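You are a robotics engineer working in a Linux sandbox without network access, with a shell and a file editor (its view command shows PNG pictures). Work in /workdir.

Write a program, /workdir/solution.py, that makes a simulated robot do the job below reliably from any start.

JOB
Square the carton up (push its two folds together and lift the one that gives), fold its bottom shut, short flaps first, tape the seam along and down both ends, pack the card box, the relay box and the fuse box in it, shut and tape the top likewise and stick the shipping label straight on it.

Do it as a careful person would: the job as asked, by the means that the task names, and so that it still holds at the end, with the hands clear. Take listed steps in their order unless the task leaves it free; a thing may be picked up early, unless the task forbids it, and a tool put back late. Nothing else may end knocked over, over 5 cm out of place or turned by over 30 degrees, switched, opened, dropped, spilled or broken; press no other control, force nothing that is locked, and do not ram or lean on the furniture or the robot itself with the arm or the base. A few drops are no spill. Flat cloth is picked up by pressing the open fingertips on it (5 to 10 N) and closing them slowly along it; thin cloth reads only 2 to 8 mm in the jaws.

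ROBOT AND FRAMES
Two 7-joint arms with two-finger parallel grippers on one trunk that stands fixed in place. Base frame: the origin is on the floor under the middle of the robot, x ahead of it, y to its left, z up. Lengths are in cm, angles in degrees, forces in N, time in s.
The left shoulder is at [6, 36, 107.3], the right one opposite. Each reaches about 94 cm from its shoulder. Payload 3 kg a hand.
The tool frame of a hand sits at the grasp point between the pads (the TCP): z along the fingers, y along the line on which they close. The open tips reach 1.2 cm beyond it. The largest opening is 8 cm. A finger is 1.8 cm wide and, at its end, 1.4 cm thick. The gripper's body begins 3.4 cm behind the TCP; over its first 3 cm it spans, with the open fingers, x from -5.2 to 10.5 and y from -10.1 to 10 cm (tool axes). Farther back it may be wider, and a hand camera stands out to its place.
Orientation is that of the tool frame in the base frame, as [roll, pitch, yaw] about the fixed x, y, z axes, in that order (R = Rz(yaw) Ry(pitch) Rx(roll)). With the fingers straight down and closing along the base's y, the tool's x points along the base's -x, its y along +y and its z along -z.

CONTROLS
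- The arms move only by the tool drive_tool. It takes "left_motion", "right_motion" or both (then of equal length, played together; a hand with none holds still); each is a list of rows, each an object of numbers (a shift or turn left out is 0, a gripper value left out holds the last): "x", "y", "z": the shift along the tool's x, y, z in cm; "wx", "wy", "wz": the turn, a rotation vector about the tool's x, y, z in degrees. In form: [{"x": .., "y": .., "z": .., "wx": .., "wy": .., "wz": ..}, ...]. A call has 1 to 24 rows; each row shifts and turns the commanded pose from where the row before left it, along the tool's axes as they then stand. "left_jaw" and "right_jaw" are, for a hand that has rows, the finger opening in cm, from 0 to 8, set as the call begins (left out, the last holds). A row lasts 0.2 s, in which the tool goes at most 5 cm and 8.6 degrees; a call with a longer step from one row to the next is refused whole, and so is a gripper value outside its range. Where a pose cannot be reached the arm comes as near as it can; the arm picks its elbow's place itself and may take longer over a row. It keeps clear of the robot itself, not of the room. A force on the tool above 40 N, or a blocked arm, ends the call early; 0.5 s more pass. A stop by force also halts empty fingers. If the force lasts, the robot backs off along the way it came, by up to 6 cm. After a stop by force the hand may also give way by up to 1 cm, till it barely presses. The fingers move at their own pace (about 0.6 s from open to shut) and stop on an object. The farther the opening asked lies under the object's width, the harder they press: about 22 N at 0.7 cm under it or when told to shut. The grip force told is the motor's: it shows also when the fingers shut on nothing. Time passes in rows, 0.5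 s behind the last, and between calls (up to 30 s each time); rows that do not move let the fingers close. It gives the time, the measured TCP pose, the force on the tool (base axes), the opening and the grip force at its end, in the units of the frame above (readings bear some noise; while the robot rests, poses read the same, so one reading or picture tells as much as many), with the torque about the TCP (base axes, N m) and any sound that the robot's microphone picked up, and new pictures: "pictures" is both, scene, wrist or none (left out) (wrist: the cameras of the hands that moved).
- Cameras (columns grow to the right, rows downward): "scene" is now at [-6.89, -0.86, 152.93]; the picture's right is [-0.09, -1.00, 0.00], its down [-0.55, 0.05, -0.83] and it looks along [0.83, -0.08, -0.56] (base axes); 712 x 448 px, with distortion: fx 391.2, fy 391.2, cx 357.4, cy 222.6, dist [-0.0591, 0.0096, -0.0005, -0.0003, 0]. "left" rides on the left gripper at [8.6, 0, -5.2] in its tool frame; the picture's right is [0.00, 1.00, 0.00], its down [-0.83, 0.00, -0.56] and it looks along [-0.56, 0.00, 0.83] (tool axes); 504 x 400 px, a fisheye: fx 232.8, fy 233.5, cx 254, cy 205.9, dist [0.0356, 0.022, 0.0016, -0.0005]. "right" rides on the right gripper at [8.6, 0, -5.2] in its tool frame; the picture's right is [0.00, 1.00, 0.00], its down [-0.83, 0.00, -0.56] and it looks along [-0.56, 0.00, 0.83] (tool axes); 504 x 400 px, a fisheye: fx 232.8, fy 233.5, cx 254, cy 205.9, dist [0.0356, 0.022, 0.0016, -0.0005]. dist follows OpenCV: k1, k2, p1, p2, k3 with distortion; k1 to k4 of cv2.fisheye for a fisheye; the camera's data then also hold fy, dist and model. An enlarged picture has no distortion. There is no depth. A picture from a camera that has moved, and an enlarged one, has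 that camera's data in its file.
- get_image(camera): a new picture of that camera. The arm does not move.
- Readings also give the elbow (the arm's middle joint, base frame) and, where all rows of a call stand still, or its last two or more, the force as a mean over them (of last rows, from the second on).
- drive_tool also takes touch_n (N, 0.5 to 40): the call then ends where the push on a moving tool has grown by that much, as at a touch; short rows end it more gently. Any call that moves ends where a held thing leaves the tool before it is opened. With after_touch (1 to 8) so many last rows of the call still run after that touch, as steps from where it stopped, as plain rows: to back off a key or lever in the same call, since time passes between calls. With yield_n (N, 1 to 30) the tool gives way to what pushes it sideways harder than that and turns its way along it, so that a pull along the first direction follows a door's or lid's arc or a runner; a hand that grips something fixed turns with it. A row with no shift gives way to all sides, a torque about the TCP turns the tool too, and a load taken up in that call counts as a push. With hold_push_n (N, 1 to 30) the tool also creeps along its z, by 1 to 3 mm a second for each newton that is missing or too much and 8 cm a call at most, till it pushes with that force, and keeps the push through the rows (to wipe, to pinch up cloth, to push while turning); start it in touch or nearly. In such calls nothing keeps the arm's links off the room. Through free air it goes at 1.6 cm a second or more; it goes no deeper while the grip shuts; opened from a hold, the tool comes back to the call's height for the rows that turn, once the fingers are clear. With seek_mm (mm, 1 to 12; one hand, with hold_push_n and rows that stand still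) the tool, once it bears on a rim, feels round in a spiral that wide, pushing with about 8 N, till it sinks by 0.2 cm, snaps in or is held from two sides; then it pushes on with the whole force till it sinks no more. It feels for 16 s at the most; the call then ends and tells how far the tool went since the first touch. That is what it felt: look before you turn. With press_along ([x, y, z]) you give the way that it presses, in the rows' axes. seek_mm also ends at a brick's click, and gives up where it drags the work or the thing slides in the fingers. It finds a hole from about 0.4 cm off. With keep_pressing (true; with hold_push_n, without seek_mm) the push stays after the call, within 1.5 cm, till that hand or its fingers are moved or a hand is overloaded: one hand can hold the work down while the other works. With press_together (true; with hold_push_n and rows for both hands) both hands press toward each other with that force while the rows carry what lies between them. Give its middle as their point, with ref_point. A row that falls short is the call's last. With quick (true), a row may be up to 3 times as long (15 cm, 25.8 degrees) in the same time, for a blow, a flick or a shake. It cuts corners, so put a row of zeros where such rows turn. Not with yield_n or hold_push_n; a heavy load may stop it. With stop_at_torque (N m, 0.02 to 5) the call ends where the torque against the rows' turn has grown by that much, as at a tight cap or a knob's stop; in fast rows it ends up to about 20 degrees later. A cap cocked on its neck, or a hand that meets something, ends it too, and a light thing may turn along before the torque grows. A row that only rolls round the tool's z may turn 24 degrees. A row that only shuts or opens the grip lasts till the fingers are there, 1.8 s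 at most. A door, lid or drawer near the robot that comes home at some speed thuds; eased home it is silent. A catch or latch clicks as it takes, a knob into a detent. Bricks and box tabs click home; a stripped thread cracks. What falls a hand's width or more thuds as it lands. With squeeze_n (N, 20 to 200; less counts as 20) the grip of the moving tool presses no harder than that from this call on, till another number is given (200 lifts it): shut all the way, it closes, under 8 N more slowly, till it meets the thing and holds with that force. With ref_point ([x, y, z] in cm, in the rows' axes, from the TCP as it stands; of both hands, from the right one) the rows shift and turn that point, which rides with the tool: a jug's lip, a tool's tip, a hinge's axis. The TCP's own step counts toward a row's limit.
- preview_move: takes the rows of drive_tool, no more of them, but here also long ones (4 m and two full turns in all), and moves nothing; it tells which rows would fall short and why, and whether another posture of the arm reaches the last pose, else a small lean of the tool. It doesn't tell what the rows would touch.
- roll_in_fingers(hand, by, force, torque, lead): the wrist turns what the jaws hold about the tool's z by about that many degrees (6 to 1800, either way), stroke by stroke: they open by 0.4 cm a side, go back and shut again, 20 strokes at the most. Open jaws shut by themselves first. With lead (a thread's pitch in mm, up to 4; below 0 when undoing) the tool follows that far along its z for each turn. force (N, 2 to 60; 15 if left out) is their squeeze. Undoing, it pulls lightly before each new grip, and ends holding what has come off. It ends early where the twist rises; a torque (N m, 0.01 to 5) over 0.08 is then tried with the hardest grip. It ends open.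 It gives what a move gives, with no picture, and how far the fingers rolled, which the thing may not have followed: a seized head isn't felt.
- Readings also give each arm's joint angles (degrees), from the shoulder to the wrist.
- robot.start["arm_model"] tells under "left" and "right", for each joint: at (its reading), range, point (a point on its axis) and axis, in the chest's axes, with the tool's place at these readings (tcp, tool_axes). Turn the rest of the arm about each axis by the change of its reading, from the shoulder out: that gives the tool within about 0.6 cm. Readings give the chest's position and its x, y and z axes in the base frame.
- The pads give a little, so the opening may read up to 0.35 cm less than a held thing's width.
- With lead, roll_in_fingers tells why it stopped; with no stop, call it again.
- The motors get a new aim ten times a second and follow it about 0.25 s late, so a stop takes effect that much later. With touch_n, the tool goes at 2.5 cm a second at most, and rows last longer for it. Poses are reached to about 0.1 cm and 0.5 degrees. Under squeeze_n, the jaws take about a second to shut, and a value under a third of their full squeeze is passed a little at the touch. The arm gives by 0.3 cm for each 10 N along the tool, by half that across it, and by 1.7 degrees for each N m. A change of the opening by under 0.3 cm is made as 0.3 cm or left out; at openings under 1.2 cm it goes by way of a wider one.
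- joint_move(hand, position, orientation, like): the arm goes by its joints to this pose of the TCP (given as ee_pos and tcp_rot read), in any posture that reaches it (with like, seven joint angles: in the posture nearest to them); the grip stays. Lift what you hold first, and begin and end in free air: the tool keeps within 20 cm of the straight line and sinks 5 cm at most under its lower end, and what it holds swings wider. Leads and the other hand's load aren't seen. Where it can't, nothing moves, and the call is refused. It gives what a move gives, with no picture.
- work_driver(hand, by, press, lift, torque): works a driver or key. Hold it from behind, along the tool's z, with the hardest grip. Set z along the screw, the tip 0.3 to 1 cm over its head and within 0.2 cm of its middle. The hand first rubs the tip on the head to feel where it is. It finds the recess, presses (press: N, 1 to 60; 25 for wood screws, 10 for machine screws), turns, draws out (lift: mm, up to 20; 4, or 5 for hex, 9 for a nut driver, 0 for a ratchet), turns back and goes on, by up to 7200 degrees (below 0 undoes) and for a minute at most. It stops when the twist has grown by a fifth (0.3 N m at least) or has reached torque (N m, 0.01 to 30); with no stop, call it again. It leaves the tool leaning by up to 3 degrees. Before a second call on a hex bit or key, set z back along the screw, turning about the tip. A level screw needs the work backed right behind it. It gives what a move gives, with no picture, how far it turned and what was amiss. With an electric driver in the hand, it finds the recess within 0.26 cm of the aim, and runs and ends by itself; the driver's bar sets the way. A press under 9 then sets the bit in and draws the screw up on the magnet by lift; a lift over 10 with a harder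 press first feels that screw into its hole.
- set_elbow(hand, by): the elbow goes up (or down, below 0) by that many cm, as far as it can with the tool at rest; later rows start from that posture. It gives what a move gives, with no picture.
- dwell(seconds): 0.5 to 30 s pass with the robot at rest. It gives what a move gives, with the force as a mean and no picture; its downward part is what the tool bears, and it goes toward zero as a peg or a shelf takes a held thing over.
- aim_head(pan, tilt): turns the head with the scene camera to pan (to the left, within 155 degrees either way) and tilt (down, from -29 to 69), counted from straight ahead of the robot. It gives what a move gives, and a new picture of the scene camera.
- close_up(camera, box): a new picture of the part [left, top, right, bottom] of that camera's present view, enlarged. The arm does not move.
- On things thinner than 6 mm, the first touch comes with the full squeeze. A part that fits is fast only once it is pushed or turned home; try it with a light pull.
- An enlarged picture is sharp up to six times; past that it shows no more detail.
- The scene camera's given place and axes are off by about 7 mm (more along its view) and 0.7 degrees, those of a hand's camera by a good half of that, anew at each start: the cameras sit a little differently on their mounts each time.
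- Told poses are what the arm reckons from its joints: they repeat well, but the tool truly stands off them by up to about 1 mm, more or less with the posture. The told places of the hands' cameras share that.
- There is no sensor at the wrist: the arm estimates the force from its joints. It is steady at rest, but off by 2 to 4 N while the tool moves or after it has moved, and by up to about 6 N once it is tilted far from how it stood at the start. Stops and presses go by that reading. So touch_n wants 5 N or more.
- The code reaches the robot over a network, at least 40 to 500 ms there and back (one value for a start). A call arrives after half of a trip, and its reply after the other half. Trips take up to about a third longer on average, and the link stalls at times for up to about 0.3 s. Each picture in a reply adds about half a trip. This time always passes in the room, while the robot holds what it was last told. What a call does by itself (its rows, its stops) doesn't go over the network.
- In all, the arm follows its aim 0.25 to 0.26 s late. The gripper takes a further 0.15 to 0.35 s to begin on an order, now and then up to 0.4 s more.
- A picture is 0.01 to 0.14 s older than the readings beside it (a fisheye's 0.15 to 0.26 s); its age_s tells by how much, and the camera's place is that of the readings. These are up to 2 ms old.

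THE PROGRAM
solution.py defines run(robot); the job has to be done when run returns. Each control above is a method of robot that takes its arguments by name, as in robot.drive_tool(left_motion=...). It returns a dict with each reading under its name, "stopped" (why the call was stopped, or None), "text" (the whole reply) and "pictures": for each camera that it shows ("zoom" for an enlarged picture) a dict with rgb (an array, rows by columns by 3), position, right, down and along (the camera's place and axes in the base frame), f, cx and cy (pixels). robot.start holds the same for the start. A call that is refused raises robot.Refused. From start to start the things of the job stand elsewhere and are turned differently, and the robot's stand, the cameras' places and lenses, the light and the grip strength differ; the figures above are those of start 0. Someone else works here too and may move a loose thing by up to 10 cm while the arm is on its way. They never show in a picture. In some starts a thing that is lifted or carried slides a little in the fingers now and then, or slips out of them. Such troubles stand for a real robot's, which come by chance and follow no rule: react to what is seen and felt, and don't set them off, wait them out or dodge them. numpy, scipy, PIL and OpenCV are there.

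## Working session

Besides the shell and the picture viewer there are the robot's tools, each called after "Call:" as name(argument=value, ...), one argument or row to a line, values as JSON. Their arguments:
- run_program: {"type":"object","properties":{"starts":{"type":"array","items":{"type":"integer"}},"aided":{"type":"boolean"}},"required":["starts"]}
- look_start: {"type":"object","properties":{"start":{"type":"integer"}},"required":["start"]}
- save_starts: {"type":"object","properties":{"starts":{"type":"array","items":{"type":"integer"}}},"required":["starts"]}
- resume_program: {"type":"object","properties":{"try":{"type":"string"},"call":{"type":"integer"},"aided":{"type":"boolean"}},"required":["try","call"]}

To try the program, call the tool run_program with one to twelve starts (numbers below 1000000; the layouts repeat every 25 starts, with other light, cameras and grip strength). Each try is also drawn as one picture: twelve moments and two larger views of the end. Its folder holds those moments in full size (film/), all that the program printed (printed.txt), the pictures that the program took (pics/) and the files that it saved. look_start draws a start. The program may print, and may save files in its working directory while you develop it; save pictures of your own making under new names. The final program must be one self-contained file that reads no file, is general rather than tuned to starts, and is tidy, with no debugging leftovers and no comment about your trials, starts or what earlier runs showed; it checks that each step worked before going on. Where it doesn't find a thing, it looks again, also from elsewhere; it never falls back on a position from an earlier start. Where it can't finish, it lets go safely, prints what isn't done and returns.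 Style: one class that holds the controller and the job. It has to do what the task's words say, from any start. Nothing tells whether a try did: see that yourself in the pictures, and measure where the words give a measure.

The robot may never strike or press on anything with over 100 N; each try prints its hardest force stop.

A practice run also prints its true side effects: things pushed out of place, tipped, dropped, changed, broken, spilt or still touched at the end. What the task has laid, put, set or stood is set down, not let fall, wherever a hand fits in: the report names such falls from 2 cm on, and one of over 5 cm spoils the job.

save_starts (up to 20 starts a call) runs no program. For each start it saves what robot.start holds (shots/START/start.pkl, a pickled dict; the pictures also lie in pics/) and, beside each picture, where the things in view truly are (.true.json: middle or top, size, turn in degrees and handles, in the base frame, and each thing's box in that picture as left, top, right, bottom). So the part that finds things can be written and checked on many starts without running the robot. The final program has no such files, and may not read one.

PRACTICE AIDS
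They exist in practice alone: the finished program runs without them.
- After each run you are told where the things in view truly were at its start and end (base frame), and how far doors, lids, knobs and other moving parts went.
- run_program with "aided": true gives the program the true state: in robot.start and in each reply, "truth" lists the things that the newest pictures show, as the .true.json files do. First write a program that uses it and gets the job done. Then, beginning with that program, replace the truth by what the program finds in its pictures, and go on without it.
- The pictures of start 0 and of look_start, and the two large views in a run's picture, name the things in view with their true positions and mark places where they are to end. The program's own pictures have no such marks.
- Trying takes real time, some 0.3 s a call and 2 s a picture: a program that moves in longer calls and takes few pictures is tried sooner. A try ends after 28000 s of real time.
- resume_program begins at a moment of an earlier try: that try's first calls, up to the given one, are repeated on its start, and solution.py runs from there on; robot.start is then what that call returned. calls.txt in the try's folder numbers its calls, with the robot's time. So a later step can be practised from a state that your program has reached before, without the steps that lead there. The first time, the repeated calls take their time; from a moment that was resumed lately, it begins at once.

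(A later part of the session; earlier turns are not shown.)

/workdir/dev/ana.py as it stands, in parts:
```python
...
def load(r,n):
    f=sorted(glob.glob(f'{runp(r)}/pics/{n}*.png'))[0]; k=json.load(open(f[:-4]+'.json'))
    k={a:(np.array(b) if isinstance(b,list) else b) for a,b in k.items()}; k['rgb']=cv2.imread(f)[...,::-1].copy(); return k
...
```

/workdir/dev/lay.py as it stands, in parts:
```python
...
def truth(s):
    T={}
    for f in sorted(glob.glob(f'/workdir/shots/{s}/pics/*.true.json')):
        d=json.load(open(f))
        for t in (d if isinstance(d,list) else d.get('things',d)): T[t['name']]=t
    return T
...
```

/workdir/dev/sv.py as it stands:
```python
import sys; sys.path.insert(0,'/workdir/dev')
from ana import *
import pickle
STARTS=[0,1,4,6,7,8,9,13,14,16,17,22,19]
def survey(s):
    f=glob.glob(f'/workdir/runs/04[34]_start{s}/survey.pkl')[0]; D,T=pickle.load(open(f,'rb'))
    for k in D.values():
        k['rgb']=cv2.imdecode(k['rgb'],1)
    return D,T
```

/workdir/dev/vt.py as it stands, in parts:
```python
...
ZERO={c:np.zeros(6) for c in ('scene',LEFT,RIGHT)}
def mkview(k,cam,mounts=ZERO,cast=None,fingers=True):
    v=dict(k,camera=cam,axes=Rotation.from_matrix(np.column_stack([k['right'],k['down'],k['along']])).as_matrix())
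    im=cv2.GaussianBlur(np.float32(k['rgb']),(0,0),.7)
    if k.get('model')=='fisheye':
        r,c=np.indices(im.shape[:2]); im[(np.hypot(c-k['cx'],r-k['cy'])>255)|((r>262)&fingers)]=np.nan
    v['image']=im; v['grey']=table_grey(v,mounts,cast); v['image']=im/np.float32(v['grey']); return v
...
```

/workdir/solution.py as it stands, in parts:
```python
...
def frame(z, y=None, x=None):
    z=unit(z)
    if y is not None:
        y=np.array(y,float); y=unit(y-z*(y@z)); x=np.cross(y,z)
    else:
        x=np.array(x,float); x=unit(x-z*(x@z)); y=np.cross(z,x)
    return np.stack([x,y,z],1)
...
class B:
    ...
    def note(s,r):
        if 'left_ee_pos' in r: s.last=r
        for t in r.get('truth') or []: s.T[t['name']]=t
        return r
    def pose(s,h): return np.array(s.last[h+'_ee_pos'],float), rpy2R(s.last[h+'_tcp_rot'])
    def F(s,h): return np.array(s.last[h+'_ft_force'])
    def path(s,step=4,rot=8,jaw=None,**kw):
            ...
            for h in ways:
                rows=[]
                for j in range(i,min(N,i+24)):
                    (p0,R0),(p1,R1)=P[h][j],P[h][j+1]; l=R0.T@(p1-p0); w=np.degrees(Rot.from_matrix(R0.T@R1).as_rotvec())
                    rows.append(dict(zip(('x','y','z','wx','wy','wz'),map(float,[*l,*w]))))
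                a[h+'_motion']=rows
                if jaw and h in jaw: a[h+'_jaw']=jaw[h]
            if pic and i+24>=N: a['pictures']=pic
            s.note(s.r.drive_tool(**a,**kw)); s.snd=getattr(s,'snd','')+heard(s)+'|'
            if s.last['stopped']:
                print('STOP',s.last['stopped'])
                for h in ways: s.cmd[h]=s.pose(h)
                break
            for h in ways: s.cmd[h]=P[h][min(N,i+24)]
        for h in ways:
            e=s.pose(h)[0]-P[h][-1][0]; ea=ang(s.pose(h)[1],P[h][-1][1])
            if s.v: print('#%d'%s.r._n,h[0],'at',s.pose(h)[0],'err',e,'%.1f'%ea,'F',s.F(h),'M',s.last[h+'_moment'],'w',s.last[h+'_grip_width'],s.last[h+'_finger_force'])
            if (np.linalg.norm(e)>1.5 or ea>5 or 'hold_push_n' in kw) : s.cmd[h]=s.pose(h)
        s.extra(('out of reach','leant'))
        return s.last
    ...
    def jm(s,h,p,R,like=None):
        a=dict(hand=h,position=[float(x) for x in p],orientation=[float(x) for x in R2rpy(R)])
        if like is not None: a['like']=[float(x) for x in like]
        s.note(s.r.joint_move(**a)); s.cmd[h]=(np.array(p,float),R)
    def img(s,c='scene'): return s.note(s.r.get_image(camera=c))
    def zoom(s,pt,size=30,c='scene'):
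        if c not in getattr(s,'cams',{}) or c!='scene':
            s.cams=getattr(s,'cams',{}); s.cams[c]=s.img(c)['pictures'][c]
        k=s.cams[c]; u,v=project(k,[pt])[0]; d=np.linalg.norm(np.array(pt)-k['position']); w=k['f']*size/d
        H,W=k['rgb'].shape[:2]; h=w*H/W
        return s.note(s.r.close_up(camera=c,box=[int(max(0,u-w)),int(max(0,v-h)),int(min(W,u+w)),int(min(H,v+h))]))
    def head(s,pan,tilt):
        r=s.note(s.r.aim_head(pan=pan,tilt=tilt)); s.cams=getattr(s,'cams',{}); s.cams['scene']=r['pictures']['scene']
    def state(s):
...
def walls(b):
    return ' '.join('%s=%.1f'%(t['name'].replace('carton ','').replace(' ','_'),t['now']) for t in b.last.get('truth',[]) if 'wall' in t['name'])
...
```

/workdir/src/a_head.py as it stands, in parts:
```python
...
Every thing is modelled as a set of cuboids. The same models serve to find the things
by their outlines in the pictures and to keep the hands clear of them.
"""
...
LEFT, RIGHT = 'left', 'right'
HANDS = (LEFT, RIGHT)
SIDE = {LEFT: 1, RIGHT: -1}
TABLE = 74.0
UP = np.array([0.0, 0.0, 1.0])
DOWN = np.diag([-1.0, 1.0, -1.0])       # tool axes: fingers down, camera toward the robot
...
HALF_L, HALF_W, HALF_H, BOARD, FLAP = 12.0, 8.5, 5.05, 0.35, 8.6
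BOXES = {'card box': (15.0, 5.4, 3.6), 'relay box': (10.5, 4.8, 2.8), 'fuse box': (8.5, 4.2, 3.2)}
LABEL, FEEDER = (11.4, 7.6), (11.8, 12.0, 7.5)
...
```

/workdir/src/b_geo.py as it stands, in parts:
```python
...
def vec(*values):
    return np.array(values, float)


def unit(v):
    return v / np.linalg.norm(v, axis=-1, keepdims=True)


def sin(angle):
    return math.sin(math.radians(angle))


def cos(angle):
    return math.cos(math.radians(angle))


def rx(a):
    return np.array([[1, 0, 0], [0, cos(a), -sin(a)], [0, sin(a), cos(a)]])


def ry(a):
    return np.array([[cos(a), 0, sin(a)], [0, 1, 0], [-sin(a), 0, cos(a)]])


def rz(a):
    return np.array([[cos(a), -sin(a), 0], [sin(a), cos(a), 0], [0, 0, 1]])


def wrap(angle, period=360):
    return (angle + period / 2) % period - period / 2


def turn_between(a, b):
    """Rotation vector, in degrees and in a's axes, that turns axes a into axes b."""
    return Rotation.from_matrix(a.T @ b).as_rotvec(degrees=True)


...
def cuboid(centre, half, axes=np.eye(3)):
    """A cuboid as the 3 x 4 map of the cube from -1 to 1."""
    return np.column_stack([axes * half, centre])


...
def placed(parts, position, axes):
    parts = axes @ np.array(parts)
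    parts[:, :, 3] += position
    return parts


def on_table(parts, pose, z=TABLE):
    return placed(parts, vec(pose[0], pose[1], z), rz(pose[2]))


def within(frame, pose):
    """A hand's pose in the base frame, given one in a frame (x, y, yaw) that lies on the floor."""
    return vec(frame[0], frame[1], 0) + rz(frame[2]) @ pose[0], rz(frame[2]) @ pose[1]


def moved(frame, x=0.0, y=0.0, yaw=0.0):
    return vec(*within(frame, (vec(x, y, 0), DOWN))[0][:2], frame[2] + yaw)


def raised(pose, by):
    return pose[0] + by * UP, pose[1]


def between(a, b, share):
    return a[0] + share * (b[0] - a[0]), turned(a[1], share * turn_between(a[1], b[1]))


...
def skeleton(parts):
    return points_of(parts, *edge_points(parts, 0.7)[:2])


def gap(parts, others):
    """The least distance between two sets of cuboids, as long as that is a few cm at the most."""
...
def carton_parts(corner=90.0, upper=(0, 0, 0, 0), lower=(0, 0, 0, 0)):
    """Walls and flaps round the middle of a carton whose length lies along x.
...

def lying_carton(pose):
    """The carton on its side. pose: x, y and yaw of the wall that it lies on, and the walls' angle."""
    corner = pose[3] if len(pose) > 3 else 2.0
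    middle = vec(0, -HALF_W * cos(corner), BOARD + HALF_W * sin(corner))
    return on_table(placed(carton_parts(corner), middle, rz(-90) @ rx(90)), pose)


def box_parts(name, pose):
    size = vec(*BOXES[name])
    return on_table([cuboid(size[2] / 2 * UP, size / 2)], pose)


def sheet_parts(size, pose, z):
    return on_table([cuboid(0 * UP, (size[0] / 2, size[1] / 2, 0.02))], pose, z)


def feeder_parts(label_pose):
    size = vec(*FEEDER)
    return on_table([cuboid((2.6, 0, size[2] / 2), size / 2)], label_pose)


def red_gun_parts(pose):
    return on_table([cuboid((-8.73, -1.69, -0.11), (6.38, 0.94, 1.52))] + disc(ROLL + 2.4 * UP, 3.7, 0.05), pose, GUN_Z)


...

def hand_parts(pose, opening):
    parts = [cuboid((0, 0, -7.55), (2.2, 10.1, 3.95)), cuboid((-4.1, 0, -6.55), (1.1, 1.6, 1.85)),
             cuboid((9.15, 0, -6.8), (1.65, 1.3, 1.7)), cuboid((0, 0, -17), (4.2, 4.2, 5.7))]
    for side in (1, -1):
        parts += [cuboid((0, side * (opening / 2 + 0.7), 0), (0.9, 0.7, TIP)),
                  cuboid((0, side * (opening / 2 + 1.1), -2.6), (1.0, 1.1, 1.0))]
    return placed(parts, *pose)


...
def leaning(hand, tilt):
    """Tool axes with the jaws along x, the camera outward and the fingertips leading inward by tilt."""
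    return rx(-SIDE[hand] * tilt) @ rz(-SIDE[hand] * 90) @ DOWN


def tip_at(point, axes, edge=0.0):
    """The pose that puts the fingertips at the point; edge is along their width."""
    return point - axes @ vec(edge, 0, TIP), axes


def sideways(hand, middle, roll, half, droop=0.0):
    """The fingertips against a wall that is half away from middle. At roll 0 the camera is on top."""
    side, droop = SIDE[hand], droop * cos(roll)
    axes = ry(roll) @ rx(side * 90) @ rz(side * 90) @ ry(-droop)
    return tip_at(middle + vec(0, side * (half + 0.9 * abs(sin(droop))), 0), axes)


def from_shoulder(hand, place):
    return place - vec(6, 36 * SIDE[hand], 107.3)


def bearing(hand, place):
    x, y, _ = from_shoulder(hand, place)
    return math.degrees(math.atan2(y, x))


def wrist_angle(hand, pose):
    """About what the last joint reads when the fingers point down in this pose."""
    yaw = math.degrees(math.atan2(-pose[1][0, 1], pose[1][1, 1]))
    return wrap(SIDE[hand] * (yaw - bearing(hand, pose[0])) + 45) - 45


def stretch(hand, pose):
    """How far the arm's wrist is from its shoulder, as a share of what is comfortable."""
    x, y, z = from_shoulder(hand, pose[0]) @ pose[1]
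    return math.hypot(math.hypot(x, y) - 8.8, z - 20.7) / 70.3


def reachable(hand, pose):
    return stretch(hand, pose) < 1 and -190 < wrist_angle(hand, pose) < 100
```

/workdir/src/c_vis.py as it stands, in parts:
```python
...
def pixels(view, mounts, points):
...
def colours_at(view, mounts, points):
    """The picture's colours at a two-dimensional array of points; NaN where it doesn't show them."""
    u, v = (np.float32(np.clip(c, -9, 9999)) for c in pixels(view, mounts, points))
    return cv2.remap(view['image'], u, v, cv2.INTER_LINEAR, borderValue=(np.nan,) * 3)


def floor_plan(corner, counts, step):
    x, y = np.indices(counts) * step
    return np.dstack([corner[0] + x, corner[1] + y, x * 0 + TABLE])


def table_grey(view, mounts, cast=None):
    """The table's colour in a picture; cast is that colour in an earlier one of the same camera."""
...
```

```bash
cd /workdir; python3 - <<'E'
p='/workdir/src/b_geo.py'; s=open(p).read()
i=s.index('def lying_carton'); j=s.index('def box_parts')
s=s[:i]+'''def lying_carton(pose, corner=2.0):
    """The carton on its side, flat unless corner says otherwise. pose is that of the wall it lies on."""
    middle = vec(0, -HALF_W * cos(corner), BOARD + HALF_W * sin(corner))
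    return on_table(placed(carton_parts(corner), middle, rz(-90) @ rx(90)), pose)


def standing_carton(pose, rim, flaps):
    """The carton with its upper hinges at the height rim: on its shut bottom, or on its open top flaps."""
    lower = 90 if rim == TOP_RIM else 0
    return on_table(carton_parts(90, flaps, [lower] * 4), pose, rim - HALF_H)


'''+s[j:]
s=s.replace('''def hand_parts(''','''def shapes_of(name, pose):
    """The parts by which a loose thing is recognised, each with its colour."""
    if name == 'card box':
        return [(box_parts(name, pose), 'black'), (sheet_parts((3.7, 3.2), moved(pose, 5), TABLE + 3.6), 'white')]
    if name == 'relay box':
        return [(sheet_parts(BOXES[name], pose, TABLE + BOXES[name][2]), 'white')]
    if name == 'fuse box':
        return [(box_parts(name, pose), 'yellow')]
    if name == 'label':
        return [(sheet_parts(LABEL, pose, TABLE + FEEDER[2]), 'white')]
    return [(red_gun_parts(pose), 'red')]


def hand_parts(''')
s=s.replace("return on_table([cuboid((2.6, 0, size[2] / 2), size / 2)], label_pose)","feeder = on_table([cuboid((2.6, 0, size[2] / 2 - 0.1), size / 2)], label_pose)\n    return np.vstack([feeder, sheet_parts(LABEL, label_pose, TABLE + size[2])])")
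s=s.replace('''def sideways(''','''def at_fold(hand, x, inward, z, tilt=8.0):
    """The fingertips' leading edge at the flat carton's fold, in the carton's frame."""
    fold = HALF_L if hand == LEFT else -HALF_L - 2 * HALF_W
    return tip_at(vec(x, fold - SIDE[hand] * inward, z), leaning(hand, tilt), -0.9)


def sideways(''')
open(p,'w').write(s)
p='/workdir/src/a_head.py'; s=open(p).read()
s=s.replace("BOXES = {","BOTTOM_RIM, TOP_RIM = TABLE + 18.7, TABLE + 10.3    # its upper hinges when it is upside down, and upright\nBOXES = {")
s=s.rstrip('\n')+'''

# Where the hands wait and look from (x, y, z, yaw), and where each thing is looked for (x, y, yaws).
PARK = {LEFT: (42, 52, 110, 0), RIGHT: (42, -60, 110, 0)}
LOOKOUTS = {RIGHT: ((66, -40, 106, 0), (70, -36, 102, 90), (76, -30, 106, 170)),
            LEFT: ((66, 0, 106, 0), (66, -4, 100, -90), (70, -4, 106, -170))}
ZONES = {'carton': ((56, 88), (-45, -2), range(-40, 41, 5)), 'label': ((70, 102), (-16, 26), range(-60, 61, 10)),
         'gun': ((64, 100), (-88, -42), range(-50, 61, 10)), 'fuse box': ((55, 100), (-22, 42), range(0, 180, 10)),
         'relay box': ((55, 100), (-22, 42), range(0, 180, 10)), 'card box': ((55, 100), (-22, 42), range(0, 360, 10))}


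'''
open(p,'w').write(s)
E
cat > src/d_ctl.py <<'E'

# ---------------------------------------------------------------- the robot at work

class Packer:
    """Drives the two arms through the job. A step that goes wrong raises RuntimeError."""

    def __init__(self, robot):
        self.robot, self.reading, self.heard = robot, robot.start, ''
        self.aim = {hand: self.pose(hand) for hand in HANDS}
        self.mounts = {camera: np.zeros(6) for camera in (LEFT, RIGHT, 'scene')}
        self.grey, self.head = {}, None
        self.things = {}                # x, y and yaw of what stands on the table
        self.form = (lying_carton, 2.0)     # the carton's present shape: a model and its arguments
        self.front = self.left_edge = self.bench = None

    # ------------------------------------------------------------ moving

    def pose(self, hand):
        turn = Rotation.from_euler('xyz', self.reading[hand + '_tcp_rot'], degrees=True)
        return vec(*self.reading[hand + '_ee_pos']), turn.as_matrix()

    def force(self, hand):
        return vec(*self.reading[hand + '_ft_force'])

    def opening(self, hand):
        return self.reading[hand + '_grip_width']

    def call(self, control, **arguments):
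        reply = getattr(self.robot, control)(**arguments)
        if 'left_ee_pos' in reply:
            self.reading = reply
        self.heard += ' '.join(line for line in reply['text'].split('\n') if 'heard:' in line)
        return reply

    def move(self, ways, frame=(0, 0, 0), step=4.0, turn=8.0, jaws=None, touch=None):
        """Takes the hands together through their lists of poses, which are given in frame.

        With touch, a push of that size ends the move. Returns whether the move came to its end.
        """
        tracks = {hand: [self.aim[hand]] for hand in ways}
        for goals in zip(*ways.values()):
            legs = {hand: (tracks[hand][-1], within(frame, goal)) for hand, goal in zip(ways, goals)}
            count = int(max(max(np.linalg.norm(a[0] - b[0]) / step, np.linalg.norm(turn_between(a[1], b[1])) / turn)
                            for a, b in legs.values())) + 1
            for hand, (a, b) in legs.items():
                tracks[hand] += [between(a, b, (i + 1) / count) for i in range(count)]
        for first in range(0, len(tracks[hand]) - 1, 24):
            arguments = {} if touch is None else {'touch_n': touch}
            for hand, track in tracks.items():
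                part = track[first:first + 25]
                rows = [map(float, (*(b[0] - a[0]) @ a[1], *turn_between(a[1], b[1]))) for a, b in zip(part, part[1:])]
                arguments[hand + '_motion'] = [dict(zip(('x', 'y', 'z', 'wx', 'wy', 'wz'), row)) for row in rows]
                if jaws is not None:
                    arguments[hand + '_jaw'] = float(jaws)
                self.aim[hand] = part[-1]
            stopped = self.call('drive_tool', **arguments)['stopped']
            for hand in tracks:
                lag = np.linalg.norm(self.aim[hand][0] - self.pose(hand)[0]) - 0.06 * np.linalg.norm(self.force(hand))
                if stopped or lag > 0.5 or f'{hand} hand out of reach' in self.reading['text']:
                    self.aim[hand] = self.pose(hand)
                if lag > 3 and not stopped:
                    raise RuntimeError(f'the {hand} hand fell short')
            if stopped and touch is None:
                raise RuntimeError(stopped)
            if stopped:
                return False
        return True

    def together(self, way, **options):
        return self.move({hand: way(hand) for hand in HANDS}, **options)

    def lift(self, hand, by, **options):
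        return self.move({hand: [raised(self.aim[hand], by)]}, **options)

    def grip(self, hand, opening):
        self.move({hand: [self.aim[hand]] * 3}, jaws=opening)

    def aloft(self, hand, pose):
        """The pose lifted clear of all that is on the table, and drawn in as far as the arm's reach needs."""
        ceiling = max(100, skeleton(self.carton(vec(0, 0, 0)))[:, 2].max() + 9)
        place = vec(*pose[0][:2], max(pose[0][2], ceiling))
        while stretch(hand, (place, pose[1])) > 0.98:
            place -= unit(from_shoulder(hand, place) * (1, 1, 0))
        return place, pose[1]

    def reach(self, hand, pose, jaws=None):
        """Goes up, over by the joints into the arm's usual posture, and down to the pose."""
        up, over = self.aloft(hand, self.aim[hand]), self.aloft(hand, pose)
        if up[0][2] > self.aim[hand][0][2] + 0.5:
            self.move({hand: [up]})
        posture = (-SIDE[hand] * bearing(hand, over[0]), 0, 0, 115, 0, 60, wrist_angle(hand, over))
        self.call('joint_move', hand=hand, position=over[0].tolist(), like=[float(angle) for angle in posture],
                  orientation=Rotation.from_matrix(over[1]).as_euler('xyz', degrees=True).tolist())
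        self.aim[hand] = over
        if self.reading['stopped']:
            self.aim[hand] = self.pose(hand)
            raise RuntimeError(self.reading['stopped'])
        if jaws is not None or np.linalg.norm(over[0] - pose[0]) > 0.1:
            self.move({hand: [pose]}, jaws=jaws)

    def visit(self, hand, spot):
        pose = self.aloft(hand, (vec(*spot[:3]), rz(spot[3]) @ DOWN))
        if np.linalg.norm(pose[0] - self.aim[hand][0]) > 1:
            self.reach(hand, pose)

    def park(self, *hands):
        for hand in hands or HANDS:
            self.visit(hand, PARK[hand])

    def close_in(self, pose, frame, force, most):
        """Brings the hands together, each at pose(hand, inward), till they press with the force."""
        def pressing():
            return (self.force(LEFT) - self.force(RIGHT)) @ rz(frame[2])[:, 1] / 2

        inward = 0.0
        while inward < most:
            self.together(lambda hand: [pose(hand, inward)], frame=frame, step=0.6)
            if pressing() > force - 1:
                return inward
            inward += np.clip((force - pressing()) / 20, 0.1, 0.6)
        raise RuntimeError('the carton is not between the hands')

    # ------------------------------------------------------------ looking

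    def view(self, picture, camera):
        axes = np.column_stack([picture['right'], picture['down'], picture['along']])
        image = cv2.GaussianBlur(np.float32(picture['rgb']), (0, 0), 0.7)
        if camera in HANDS:     # leave out the lens's dark rim and the fingers
            row, column = np.indices(image.shape[:2])
            image[(np.hypot(column - picture['cx'], row - picture['cy']) > 255) | (row > 262)] = np.nan
        view = dict(picture, camera=camera, axes=Rotation.from_matrix(axes).as_matrix(), image=image)
        if camera not in self.grey:
            self.grey[camera] = np.float32(table_grey(view, self.mounts))
        image /= self.grey[camera]
        return view

    def look(self, hand):
        self.call('dwell', seconds=0.5)
        return self.view(self.call('get_image', camera=hand)['pictures'][hand], hand)

    def zoom(self, points):
        """An enlarged picture from the head that shows the points."""
        spots = np.column_stack(pixels(self.head, self.mounts, np.array(points, float)))
        box = np.clip([spots.min(0) - 12, spots.max(0) + 12], 0, self.head['rgb'].shape[1::-1])
        return self.view(self.call('close_up', camera='scene', box=[int(b) for b in box.flat])['pictures']['zoom'], 'scene')

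    def carton(self, pose):
        return self.form[0](pose, *self.form[1:])

    def shapes(self, name, pose):
        return [(self.carton(pose), 'brown')] if name == 'carton' else shapes_of(name, pose)

    def bulk(self, *but):
        """The parts of everything on the table but the named things."""
        models = {'carton': self.carton, 'label': feeder_parts, 'gun': gun_parts}
        parts = [models[name](pose) if name in models else box_parts(name, pose)
                 for name, pose in self.things.items() if name not in but]
        return np.vstack([np.zeros((0, 3, 4)), *parts])

    def settle(self, name, views, guess):
        """Fits a thing's pose to the views, starting from a guess. Returns whether it is there."""
        pose, share = refine(views, self.mounts, lambda trial: self.shapes(name, trial), guess, (3, 3, 15),
                             (1.5, 0.6, 0.3), self.bulk(name))
        if share > 0.55:
            self.things[name] = pose
        return share > 0.55

    def locate(self, name, view):
        *zone, yaws = ZONES[name]
        if name == 'carton' and name in self.things:
            yaws = np.add(yaws, self.things[name][2])
        pose, score = search(view, self.mounts, lambda trial: self.shapes(name, trial), zone, yaws, self.bulk(name))
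        return score > 0.3 and self.settle(name, [view], pose)

    def find(self, name):
        """Looks for a thing with the head: where it was, then all round. Failing that, the hands look."""
        self.park()
        if name in self.things:
            view = self.zoom(np.vstack([skeleton(parts) for parts, _ in self.shapes(name, self.things[name])]))
            if self.settle(name, [view], self.things[name]):
                return
        reach = skeleton(self.shapes(name, vec(0, 0, 0))[0][0])
        corners = [reach + (x, y, 0) for x, y in itertools.product(*ZONES[name][:2])]
        if self.locate(name, self.zoom(np.vstack(corners))):
            return
        for hand, spots in LOOKOUTS.items():
            found = any(self.visit(hand, spot) or self.locate(name, self.look(hand)) for spot in spots)
            self.park(hand)
            if found:
                return
        raise RuntimeError(f'the {name} is not to be seen')

    def stayed(self, name, *hands):
        """A last look from the hands before they close in. Returns False if the thing is elsewhere by now."""
        before, aims = self.things[name], dict(self.aim)
        seen = self.settle(name, [self.look(hand) for hand in hands], before)
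        if not seen:
            self.find(name)
        shift = self.things[name] - before
        same = np.hypot(*shift[:2]) < 1.2 and abs(wrap(shift[2])) < 6
        if same and not seen:
            for hand in hands:
                self.reach(hand, aims[hand])
        return same

    def calibrate(self):
        """Learns how the cameras sit on their mounts from seven views of the flat carton."""
        def mounts(numbers):
            return dict(self.mounts, left=numbers[:6], right=numbers[6:12])

        self.park()
        self.head = self.view(self.call('aim_head', pan=-14, tilt=42)['pictures']['scene'], 'scene')
        views = []
        for hand, spots in LOOKOUTS.items():
            for spot in spots:
                self.visit(hand, spot)
                views.append(self.look(hand))
            self.park(hand)
        *zone, yaws = ZONES['carton']
        pose, _ = max((search(view, self.mounts, lambda trial: self.shapes('carton', trial), zone, yaws)
                       for view in views[::3]), key=lambda result: result[1])
        numbers, share = refine(views, mounts, lambda trial: self.shapes('carton', trial[12:]),
                                (*np.zeros(12), *pose), (*[0.25] * 12, 5, 5, 10), (2, 0.8, 0.4))
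        flat = self.shapes('carton', numbers[12:])
        head, head_share = refine([self.zoom(skeleton(flat[0][0]))], lambda trial: {'scene': trial}, lambda _: flat,
                                  np.zeros(6), (0.4, 0.4, 0.7, 0.6, 0.6, 0.6), (6, 3, 1, 0.4))
        if min(share, head_share) < 0.85:
            raise RuntimeError('the pictures of the flat carton do not agree')
        self.mounts, self.things['carton'] = dict(mounts(numbers), scene=head), numbers[12:]

    def survey(self):
        """Finds the table's front and left edges and all things, and chooses the place of work."""
        self.calibrate()
        profile = np.nanmedian(colours_at(self.head, self.mounts, floor_plan((49, -12), (140, 350), 0.1))[..., 1], 1)
        self.front = 49.3 + 0.1 * np.argmax(profile[:-6] - profile[6:])
        profile = np.nanmedian(colours_at(self.head, self.mounts, floor_plan((60, 24), (300, 280), 0.1))[..., 1], 0)
        self.left_edge = 23.3 + 0.1 * np.argmin(profile)
        self.bench = vec(min(self.front + 12.8, 70.5), -20, -6)
        for name in list(ZONES)[1:]:
            self.find(name)

E
cat > src/e_box.py <<'E'
    # ------------------------------------------------------------ handling the boxes

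    def room(self, poses, opening, *but):
        """The least gap between a hand in these poses and the things."""
        others = self.bulk(*but)
        return min(gap(hand_parts(pose, opening), others) for pose in poses)

    def free_opening(self, hand, name, pose, grasp, room):
        """The widest opening with which the hand has room for this grasp of the box at pose, or None."""
        target, width = within(pose, grasp), BOXES[name][1]
        if reachable(hand, target) and reachable(hand, raised(target, 11)):
            for opening in (8, width + 2, width + 0.9):
                if self.room([raised(target, z) for z in (0, 3, 6)], opening, name) >= room:
                    return opening
        return None

    def grasps(self, name):
        """Grasps of a box in its own frame, from the plainest on."""
        length, _, height = BOXES[name]
        options = itertools.product((0, 1, -1, 2, -2, 3, -3), (0, 16, -16, 30, -30, 42), (0, 180))
        for shift, pitch, flip in sorted(options, key=lambda o: abs(o[0]) + abs(o[1]) / 12):
            yield vec(shift * (length / 2 - 1.5) / 3, 0, TABLE + height - 0.7), rz(flip) @ DOWN @ ry(pitch)

    def free_spots(self, name, wanted):
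        """Free and wanted places for a box, from the nearest on."""
        now, others = self.things[name], self.bulk(name)
        spots = [vec(x, y, now[2] + wrap(yaw - now[2], 180)) for x in np.arange(self.front + 4, 88, 2)
                 for y in np.arange(-2, self.left_edge - 2, 1.5) for yaw in (0, 45, 90, 135)]
        for spot in sorted(spots, key=lambda s: np.hypot(*(s - now)[:2]) + abs(s[2] - now[2]) / 30):
            x, y, _ = skeleton(box_parts(name, spot)).T
            if x.min() > self.front + 0.5 and y.max() < self.left_edge - 0.5:
                if gap(box_parts(name, spot), others) > 2.6 and wanted(spot):
                    yield spot

    def plan_shift(self, name, wanted, room):
        """A grasp and an opening for the left hand, and a spot to which it can take the box; or None."""
        now, spots = self.things[name], None
        for grasp in self.grasps(name):
            opening = self.free_opening(LEFT, name, now, grasp, room)
            if opening:
                spots = spots or list(itertools.islice(self.free_spots(name, wanted), 25))
                if not spots:
                    return None
                for spot in spots:
                    twist = wrist_angle(LEFT, within(spot, grasp)) - wrist_angle(LEFT, within(now, grasp))
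                    if abs(twist) < 150 and self.free_opening(LEFT, name, spot, grasp, 0.6):
                        return grasp, opening, spot
        return None

    def take(self, hand, name, grasp, opening):
        """Closes the hand on a box. Returns False, with the hand clear, if the box has been moved."""
        self.reach(hand, raised(within(self.things[name], grasp), 11), opening)
        if not self.stayed(name, hand):
            return False
        target, width = within(self.things[name], grasp), BOXES[name][1]
        self.move({hand: [raised(target, 5.5)]}, step=2.5)
        if self.move({hand: [target]}, step=1, touch=8):
            self.grip(hand, width - 1)
            if abs(self.opening(hand) - width) < 0.5:
                return True
            self.grip(hand, opening)
        self.lift(hand, 11)
        self.find(name)
        return False

    def carry(self, hand, name, grasp, spot):
        """Carries the held box to the spot, no higher than the things on the way ask for, and sets it down."""
        now, others, width = self.things[name], self.bulk(name), BOXES[name][1]
        stations = np.linspace(now, spot, int(np.hypot(*(spot - now)[:2]) / 2 + abs(spot[2] - now[2]) / 15) + 2)
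        way = [within(station, grasp) for station in stations]
        for height in (1.5, 4.6, 9, 20):
            if (min(gap(placed(box_parts(name, station), height * UP, np.eye(3)), others) for station in stations) > 0.7
                    and self.room([raised(pose, height) for pose in way], width, name) > 0.4):
                break
        self.move({hand: [raised(pose, height) for pose in way] + [raised(way[-1], 1.5)]}, step=2.5)
        self.move({hand: [raised(way[-1], -0.1)]}, step=0.8, touch=8)
        self.things[name] = spot
        self.grip(hand, width + 0.9)
        self.lift(hand, 11, step=2.5)

    def shift(self, names, wanted):
        """The left hand moves those of the boxes that aren't where they are wanted, the freest first."""
        for _ in range(3 * len(names) + 2):
            astray = [name for name in names if not wanted(name, self.things[name])]
            if not astray:
                return
            plans = ((name, self.plan_shift(name, lambda spot: wanted(name, spot), room))
                     for room in (0.8, 0.2) for name in astray)
            name, plan = next((pair for pair in plans if pair[1]), (astray[0], None))
            if plan is None:
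                break
            grasp, opening, spot = plan
            if self.take(LEFT, name, grasp, opening):
                self.carry(LEFT, name, grasp, spot)
                self.stayed(name, LEFT)
        raise RuntimeError('a box cannot be moved to where it is needed')

E
cat > src/f_erect.py <<'E'
    # ------------------------------------------------------------ erecting the carton

    def flat_goal(self):
        return vec(self.front + 8.5, -16, 0)

    def out_of_the_way(self, name, pose):
        """Whether a box leaves room for the carton and for the left hand that works on it."""
        goal = self.flat_goal()
        lane = on_table([cuboid((0, 18, 2), (4, 9, 2)), cuboid((4, 0, 2), (14, 14, 2))], goal)
        fold = on_table([cuboid((-3, HALF_L, 2), (11, 1.5, 2))], self.things['carton'])
        return gap(box_parts(name, pose), np.vstack([lane, fold])) > 1.5

    def slide_flat(self):
        """Clamps the flat carton between the closed fingertips and slides it within easy reach."""
        def fingertips(hand, inward, z=TABLE + 0.3):
            inset = BOARD * (abs(offset[hand]) > HALF_H)
            return at_fold(hand, offset[hand], inward + inset, z)

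        def merit(hand, x):
            poses = [within(flat, at_fold(hand, x, -1, TABLE + 0.3)) for flat in (self.things['carton'], goal)]
            return min(self.room(poses, 0, 'carton'), 1.5) - abs(x) / 20 - 50 * max(stretch(hand, poses[0]) - 0.98, 0)

        goal = self.flat_goal()
        offset = {hand: max((0, -3, 3, -8, 8, -11), key=lambda x: merit(hand, x)) for hand in HANDS}
        for hand in HANDS:
            self.reach(hand, within(self.things['carton'], fingertips(hand, -1, TABLE + 11)), 0)
        if not self.stayed('carton', *HANDS):
            return
        flat = self.things['carton']
        self.together(lambda hand: [fingertips(hand, -1, TABLE + 4)], frame=flat, step=2.5)
        if self.together(lambda hand: [fingertips(hand, -1)], frame=flat, step=1, touch=8):
            inward = self.close_in(fingertips, flat, 8, 1.5)
            way = np.linspace(flat, goal, 8)
            self.together(lambda hand: [within(station, fingertips(hand, inward)) for station in way], step=1.2, turn=3)
            self.together(lambda hand: [fingertips(hand, -1)], frame=goal, step=1)
            self.things['carton'] = goal
        self.together(lambda hand: [raised(self.aim[hand], 11)], step=2.5)

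    def prepare_flat(self):
        """Makes room, brings the flat carton to its place and leaves the hands over its folds."""
        for _ in range(6):
            if not all(self.out_of_the_way(name, self.things[name]) for name in BOXES):
                self.park(RIGHT)
                self.shift(list(BOXES), self.out_of_the_way)
            if (abs(self.things['carton'] - self.flat_goal()) > (1.5, 2, 4)).any():
                self.slide_flat()
                continue
            for hand in HANDS:
                self.reach(hand, within(self.things['carton'], at_fold(hand, 0, -1, TABLE + 11)), 5)
            if self.stayed('carton', *HANDS):
                return
        raise RuntimeError('the flat carton does not come to its place')

    def square_up(self):
        """Pushes the two folds together, lifts the right one, which gives, and swings it over the top."""
        def low(hand, inward):
            return at_fold(hand, 0, inward, TABLE + (0.3 if hand == LEFT else 1.05))

        def swung(hand, angle):
            if hand == LEFT:
                tilt = np.interp(angle, (45, 60, 75), (8, 15, 28))
                return at_fold(hand, 0, 0, TABLE + 0.3 + 0.015 * tilt, tilt)
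            dip = np.interp(angle, (22, 60), (0, 1))
            return at_fold(hand, 0, 2 * HALF_W * (1 - cos(angle)) - BOARD * sin(angle),
                           TABLE + BOARD * (1 - cos(angle)) + 2 * HALF_W * sin(angle) - dip)

        for push in (24, 28, 32):
            self.prepare_flat()
            flat = self.things['carton']
            self.together(lambda hand: [raised(low(hand, -1), 4)], frame=flat, step=2.5)
            if not self.together(lambda hand: [low(hand, -1)], frame=flat, step=1, touch=8):
                raise RuntimeError('something lies beside the folds')
            self.close_in(low, flat, push, 3)
            self.lift(RIGHT, 3, step=0.3)
            self.together(lambda hand: [swung(hand, angle) for angle in range(18, 103, 7)], frame=flat, step=1.2)
            self.move({RIGHT: [swung(RIGHT, 108), swung(RIGHT, 114)]}, flat, step=0.5, touch=8)
            self.move({LEFT: [within(flat, at_fold(LEFT, 0, -4, TABLE + 5, 28))], RIGHT: [raised(self.aim[RIGHT], 8)]}, step=1)
            self.park()
            view = self.zoom(skeleton(lying_carton(flat, 60)))
            numbers, share = refine([view], self.mounts, lambda trial: [(lying_carton(trial, trial[3]), 'brown')],
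                                    (*flat, 75), (3, 3, 10, 20), (3, 1.2, 0.5), self.bulk('carton'))
            if share > 0.6 and numbers[3] > 55:
                self.things['carton'], self.form = numbers[:3], (lying_carton, numbers[3])
                return
            self.find('carton')
        raise RuntimeError('the carton does not open')

    def hands_beside(self, pose):
        """Brings both hands to pose(hand, inward) in the carton's frame, a little short of its walls."""
        for _ in range(4):
            carton = self.things['carton']
            for hand in HANDS:
                self.reach(hand, self.aloft(hand, (within(carton, pose(hand, -9))[0], leaning(hand, 0))), 7)
            if self.stayed('carton', *HANDS):
                carton = self.things['carton']
                self.together(lambda hand: [raised(pose(hand, -5), 16), raised(pose(hand, -4), 6)], frame=carton)
                if self.together(lambda hand: [pose(hand, -4)], frame=carton, step=1, touch=10):
                    return carton
                self.together(lambda hand: [raised(self.aim[hand], 16)], step=2)
        raise RuntimeError('the hands do not get beside the carton')

    def stand_up(self):
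        """Squeezes the tube square between both hands and stands it on its top flaps."""
        def held(hand, inward, z=TABLE + 11.2, roll=-90, y=-11.2 * cos(self.form[1]) / sin(self.form[1])):
            return sideways(hand, vec(0, y, z), roll, HALF_L + BOARD - inward)

        tube = self.hands_beside(held)
        inward = self.close_in(held, tube, 11, 2.5)
        self.together(lambda hand: [held(hand, inward, TABLE + 15)], frame=tube, step=1)
        goal = vec(self.bench[0] + 2.35, self.bench[1], 0)
        rolls = [(TABLE + 22, roll) for roll in range(-90, 1, 15)] + [(TABLE + 15.5, 0)]
        self.together(lambda hand: [held(hand, inward, z, roll, 0) for z, roll in rolls], frame=goal, step=2, turn=6)
        self.together(lambda hand: [held(hand, inward, TABLE + 13.5, 0, 0)], frame=goal, step=0.4)
        self.together(lambda hand: [held(hand, -3, TABLE + 13.5, 0, 0)], frame=goal, step=0.7)
        self.things['carton'], self.form = vec(*self.bench[:2], 90), (standing_carton, BOTTOM_RIM, (0, 0, 0, 0))
        self.together(lambda hand: [held(hand, -8, TABLE + 34, 0, 0)], frame=goal)
        self.find('carton')

E
cat > src/z_run.py <<'E'
    # ------------------------------------------------------------ the whole job

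    def steps(self):
        return [('find the things', self.survey), ('square the carton up', self.square_up),
                ('stand it upside down', self.stand_up)]

    def work(self):
        for what, step in self.steps():
            step()


def run(robot):
    Packer(robot).work()
E
cat > dev/hook.py <<'E'


# ================= dev hook
import pickle, base64, zlib, time, traceback, sys
np.set_printoptions(precision=2, suppress=True, linewidth=200)
_refine, _search = refine, search
def refine(views, *a, **k):
    r = _refine(views, *a, **k); f = sys._getframe(1)
    print('   fit', f.f_locals.get('name', f.f_code.co_name), '+'.join(v['camera'][0] for v in views), r[0][-4:], '%.2f' % r[1], DEV.err(f.f_locals.get('name'), r[0])); return r
def search(*a, **k):
    r = _search(*a, **k); print('   search', r[0], '%.2f' % r[1]); return r
class Dev(Packer):
    calls = 0; T = {}
    def call(self, control, **a):
        try: r = super().call(control, **a)
        except self.robot.Refused as e:
            print('REFUSED', control, e); raise
        self.calls += 1
        for t in r.get('truth') or []: self.T[t['name']] = t
        f = sys._getframe(1); chain = []
        while f:
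            if f.f_locals.get('self') is self and f.f_code.co_name not in ('move', 'together', 'work', 'call', '<lambda>', '<genexpr>'): chain.append('%s:%d' % (f.f_code.co_name, f.f_lineno))
            f = f.f_back
        lines = [l[:230] for l in r['text'].split('\n') if any(k in l for k in ('out of reach', 'leant', 'heard', 'would meet', 'stopped in', 'left the'))]
        if control in ('drive_tool', 'joint_move'):
            hs = [h for h in HANDS if h + '_motion' in a or a.get('hand') == h]
            LOG.write('%d %s %s %s\n' % (self.calls, control[0], '<'.join(chain[:3]), ' | '.join('%s %s F%s M%s w%.2f' % (h[0], self.pose(h)[0].round(1), self.force(h).round(0), r[h + '_moment'], self.opening(h)) for h in hs)) + ''.join('      > %s\n' % l for l in lines)); LOG.flush()
        if r['stopped'] or any('heard' not in l for l in lines): print('  #%d' % self.calls, '<'.join(chain[:2]), r['stopped'] and r['stopped'][:110] or lines)
        return r
    def err(self, name, p):
        t = self.T.get({'gun': 'red tape gun', 'label': 'shipping label'}.get(name, name))
        if not t or len(p) != 3: return ''
        c, yaw = vec(*t['centre']), t['yaw'] + 90 * (name == 'label')
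        if name == 'carton':
            if self.form[0] is lying_carton: yaw += 90
            else:
                c = c + 8.67 * min((rz(yaw + 90)[:, 0], rz(yaw - 90)[:, 0]), key=lambda d: np.hypot(*(c + 8.67 * d - p)[:2]))
        return 'err %s' % vec(*(p - c)[:2], wrap(p[2] - yaw, 180)).round(1)
    def flaps(self):
        return ' '.join('%s=%.0f' % (''.join(w[0] for w in n.split()[1:3]), t['now']) for n, t in sorted(self.T.items(), key=lambda i: i[0].split()[-2:]) if 'now' in t)
    def work(self):
        first = 0
        if STATE:
            state = pickle.loads(zlib.decompress(base64.b64decode(STATE))); first = state.pop('stage')
            state['form'] = (globals()[state['form'][0]], *state['form'][1:]); self.__dict__.update(state)
        for i, (what, step) in list(enumerate(self.steps()))[first:LAST]:
            t0 = time.time()
            try: self.perform(step) if hasattr(self, 'perform') else step()
            except Exception as e:
                print('FAILED', what, repr(e)[:200], [(f.name, f.lineno) for f in traceback.extract_tb(e.__traceback__)][-4:]); self.call('get_image', camera='scene'); print(self.flaps()); return
            print('== %d %s: call %d t %.0f real %.0f' % (i, what, self.calls, self.reading.get('clock', 0), time.time() - t0), self.flaps())
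            state = {k: v for k, v in self.__dict__.items() if k not in ('robot', 'reading')}
            state.update(stage=i + 1, form=(self.form[0].__name__, *self.form[1:]), head={k: (v[..., :0] if k == 'rgb' else v) for k, v in self.head.items() if k != 'image'})
            pickle.dump(state, open('state%d.pkl' % (i + 1), 'wb'))
def run(robot):
    global DEV, LOG
    LOG = open('log.txt', 'w'); DEV = Dev(robot); DEV.work()
E
cat > dev/build.py <<'E'
#!/usr/bin/env python3
# build.py final | build.py dev [LAST] [RUN STAGE]
import sys,glob,pickle,zlib,base64,os
src=''.join(open(f).read() for f in sorted(glob.glob('/workdir/src/*.py')))
if sys.argv[1]!='final':
    last=int(sys.argv[2]) if len(sys.argv)>2 else 99; st=''
    if len(sys.argv)>3:
        d=glob.glob(f'/workdir/runs/{sys.argv[3]}*')[0]; b=open(f'{d}/state{sys.argv[4]}.pkl','rb').read()
        st=base64.b64encode(zlib.compress(b)).decode(); print('resume',os.path.basename(d),'call',pickle.loads(b)['calls'])
    src+=open('/workdir/dev/hook.py').read()+f'LAST={last}\nSTATE={st!r}\n'
open('/workdir/solution.py','w').write(src); compile(src,'s','exec'); print(src.count('\n'),'lines')
E
chmod +x dev/build.py; dev/build.py dev
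cat > dev/plan.py <<'E'
import sys,glob,time; sys.path.insert(0,'/workdir/dev')
import lay
exec(''.join(open(f).read() for f in sorted(glob.glob('/workdir/src/*.py'))))
np.set_printoptions(precision=0,suppress=True,linewidth=200)
def world(s,left=None):
    T=lay.truth(s); o={n:vec(*T[n]['centre'][:2],T[n]['yaw']) for n in BOXES if n in T}
    t=T['carton inside']; o['carton']=vec(*(vec(*t['top'])+4.45*rz(t['yaw'])[:,1])[:2],t['yaw']+90)
    t=T['shipping label']; o['label']=vec(*t['centre'][:2],t['yaw']+90)
    P=Packer.__new__(Packer); P.things=o; P.form=(lying_carton,2.); P.front=59.9 if s==16 else 54.75; P.bench=vec(min(P.front+12.8,70.5),-20,-6)
    P.left_edge=left or max(28,max(skeleton(box_parts(n,o[n]))[:,1].max() for n in BOXES)+1); return P
def sim(P):
    P.log=[]
    def take(hand,name,grasp,opening): P.log.append('%s(%.0f p%.0f o%.1f)'%(name[:2],grasp[0][0],math.degrees(math.asin(grasp[1][2,0])),opening)); return True
    def carry(hand,name,grasp,spot): P.log.append('>%s'%spot); P.things[name]=spot
    P.take,P.carry,P.stayed=take,carry,lambda *a:True
if __name__=='__main__':
  for s in range(25):
    P=world(s); sim(P); t0=time.time()
    try: P.shift(list(BOXES),P.out_of_the_way); r='ok'
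    except RuntimeError as e: r='FAIL'
    print(s,r,'%.1fs'%(time.time()-t0),' '.join(P.log))
E
python3 dev/plan.py
```

```text
996 lines
0 ok 3.1s re(-2 p0 o8.0) >[  75.   19. -225.] fu(1 p16 o8.0) >[63. 16.  0.]
1 ok 2.2s ca(0 p0 o8.0) >[  65.   24. -180.] fu(0 p0 o8.0) >[ 71.  13. 135.]
2 FAIL 8.0s re(-4 p0 o5.7) >[ 61.  19. -45.]
3 ok 2.3s ca(0 p0 o7.4) >[75. 18.  0.] re(0 p0 o5.7) >[75.  8.  0.]
4 ok 1.4s ca(0 p0 o8.0) >[ 59.  20. -90.] re(0 p0 o6.8) >[ 73.  12. -45.]
5 ok 0.7s re(-2 p0 o5.7) >[75. 10.  0.]
6 ok 2.1s ca(0 p0 o8.0) >[79. 14.  0.] fu(0 p0 o8.0) >[  79.   24. -180.]
7 ok 1.5s ca(0 p0 o8.0) >[63. 20. 90.]
8 ok 1.6s ca(0 p0 o8.0) >[  67.   16. -180.] re(0 p0 o8.0) >[75.  2.  0.]
9 FAIL 0.6s fu(0 p0 o8.0) >[ 73.   7. -90.]
10 FAIL 2.7s 
11 ok 1.5s ca(-2 p0 o8.0) >[83. 24.  0.] re(0 p0 o6.8) >[75. 10.  0.]
12 FAIL 4.4s 
13 ok 1.6s ca(0 p0 o7.4) >[ 79.  13. -45.] re(0 p0 o8.0) >[59. 22. 90.]
14 FAIL 10.9s re(-1 p0 o5.7) >[ 59.  19. -90.]
15 ok 1.9s ca(0 p0 o8.0) >[ 81.  18. 225.] re(0 p0 o8.0) >[75.  4.  0.]
16 ok 0.8s ca(0 p0 o8.0) >[ 78.   8. -90.]
17 ok 1.5s ca(-2 p-16 o8.0) >[ 87.  19. -45.] re(0 p0 o8.0) >[ 75.   7. -45.]
18 ok 1.7s ca(0 p16 o8.0) >[65. 19.  0.] re(0 p0 o8.0) >[75.  4.  0.]
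19 ok 1.7s ca(0 p-16 o7.4) >[ 85.  19. -45.] re(0 p0 o8.0) >[61. 16.  0.]
20 FAIL 2.2s 
21 FAIL 3.6s re(0 p0 o8.0) >[65. 19. 90.]
22 ok 1.7s ca(-4 p0 o8.0) >[85. 22.  0.] re(0 p0 o8.0) >[ 63.  16. 180.]
23 ok 1.7s ca(-4 p0 o8.0) >[83. 10.  0.] re(0 p0 o8.0) >[63. 16.  0.]
24 ok 2.1s ca(-6 p16 o8.0) >[87. 24.  0.] fu(0 p0 o8.0) >[61. 18. 90.]
```

```bash
cd /workdir/dev; cat > t5.py <<'E'
from vt import *
import lay
out={}
for s in range(25):
    st=pickle.load(open(f'/workdir/shots/{s}/start.pkl','rb')); v=mkview(st['pictures']['scene'],'scene')
    pr=np.nanmedian(colours_at(v,ZERO,floor_plan((56,24),(200,280),.1))[...,1],0); out[s]=round(23.3+.1*np.nanargmin(pr),1)
print(out)
cal=pickle.load(open('/workdir/dev/cal.pkl','rb'))
for s in sv.STARTS:
    D,T=sv.survey(s); m=cal[s][0]; v=mkview(D['head'],'scene',m)
    profile = np.nanmedian(colours_at(v, m, floor_plan((49, -12), (140, 350), 0.1))[..., 1], 1); f=49.3 + 0.1 * np.argmax(profile[:-6] - profile[6:])
    profile = np.nanmedian(colours_at(v, m, floor_plan((60, 24), (300, 280), 0.1))[..., 1], 0); print(s,round(f,1),round(23.3 + 0.1 * np.argmin(profile),1),end=' | ')
E
python3 t5.py
```

```text
{0: np.float64(37.8), 1: np.float64(30.9), 2: np.float64(38.0), 3: np.float64(38.6), 4: np.float64(36.7), 5: np.float64(38.3), 6: np.float64(37.7), 7: np.float64(44.5), 8: np.float64(27.7), 9: np.float64(27.5), 10: np.float64(42.6), 11: np.float64(37.2), 12: np.float64(37.3), 13: np.float64(32.8), 14: np.float64(38.4), 15: np.float64(32.3), 16: np.float64(34.7), 17: np.float64(33.3), 18: np.float64(33.5), 19: np.float64(28.2), 20: np.float64(37.8), 21: np.float64(39.7), 22: np.float64(37.9), 23: np.float64(30.0), 24: np.float64(39.0)}
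0 55.1 37.3 | 1 55.1 32.6 | 4 55.1 37.4 | 6 55.2 37.8 | 7 55.0 42.7 | 8 55.2 27.9 | 9 55.1 27.9 | 13 55.0 32.6 | 14 55.2 37.5 | 16 60.2 33.0 | 17 54.9 32.7 | 22 55.4 37.6 | 19 55.3 27.9 | 
```

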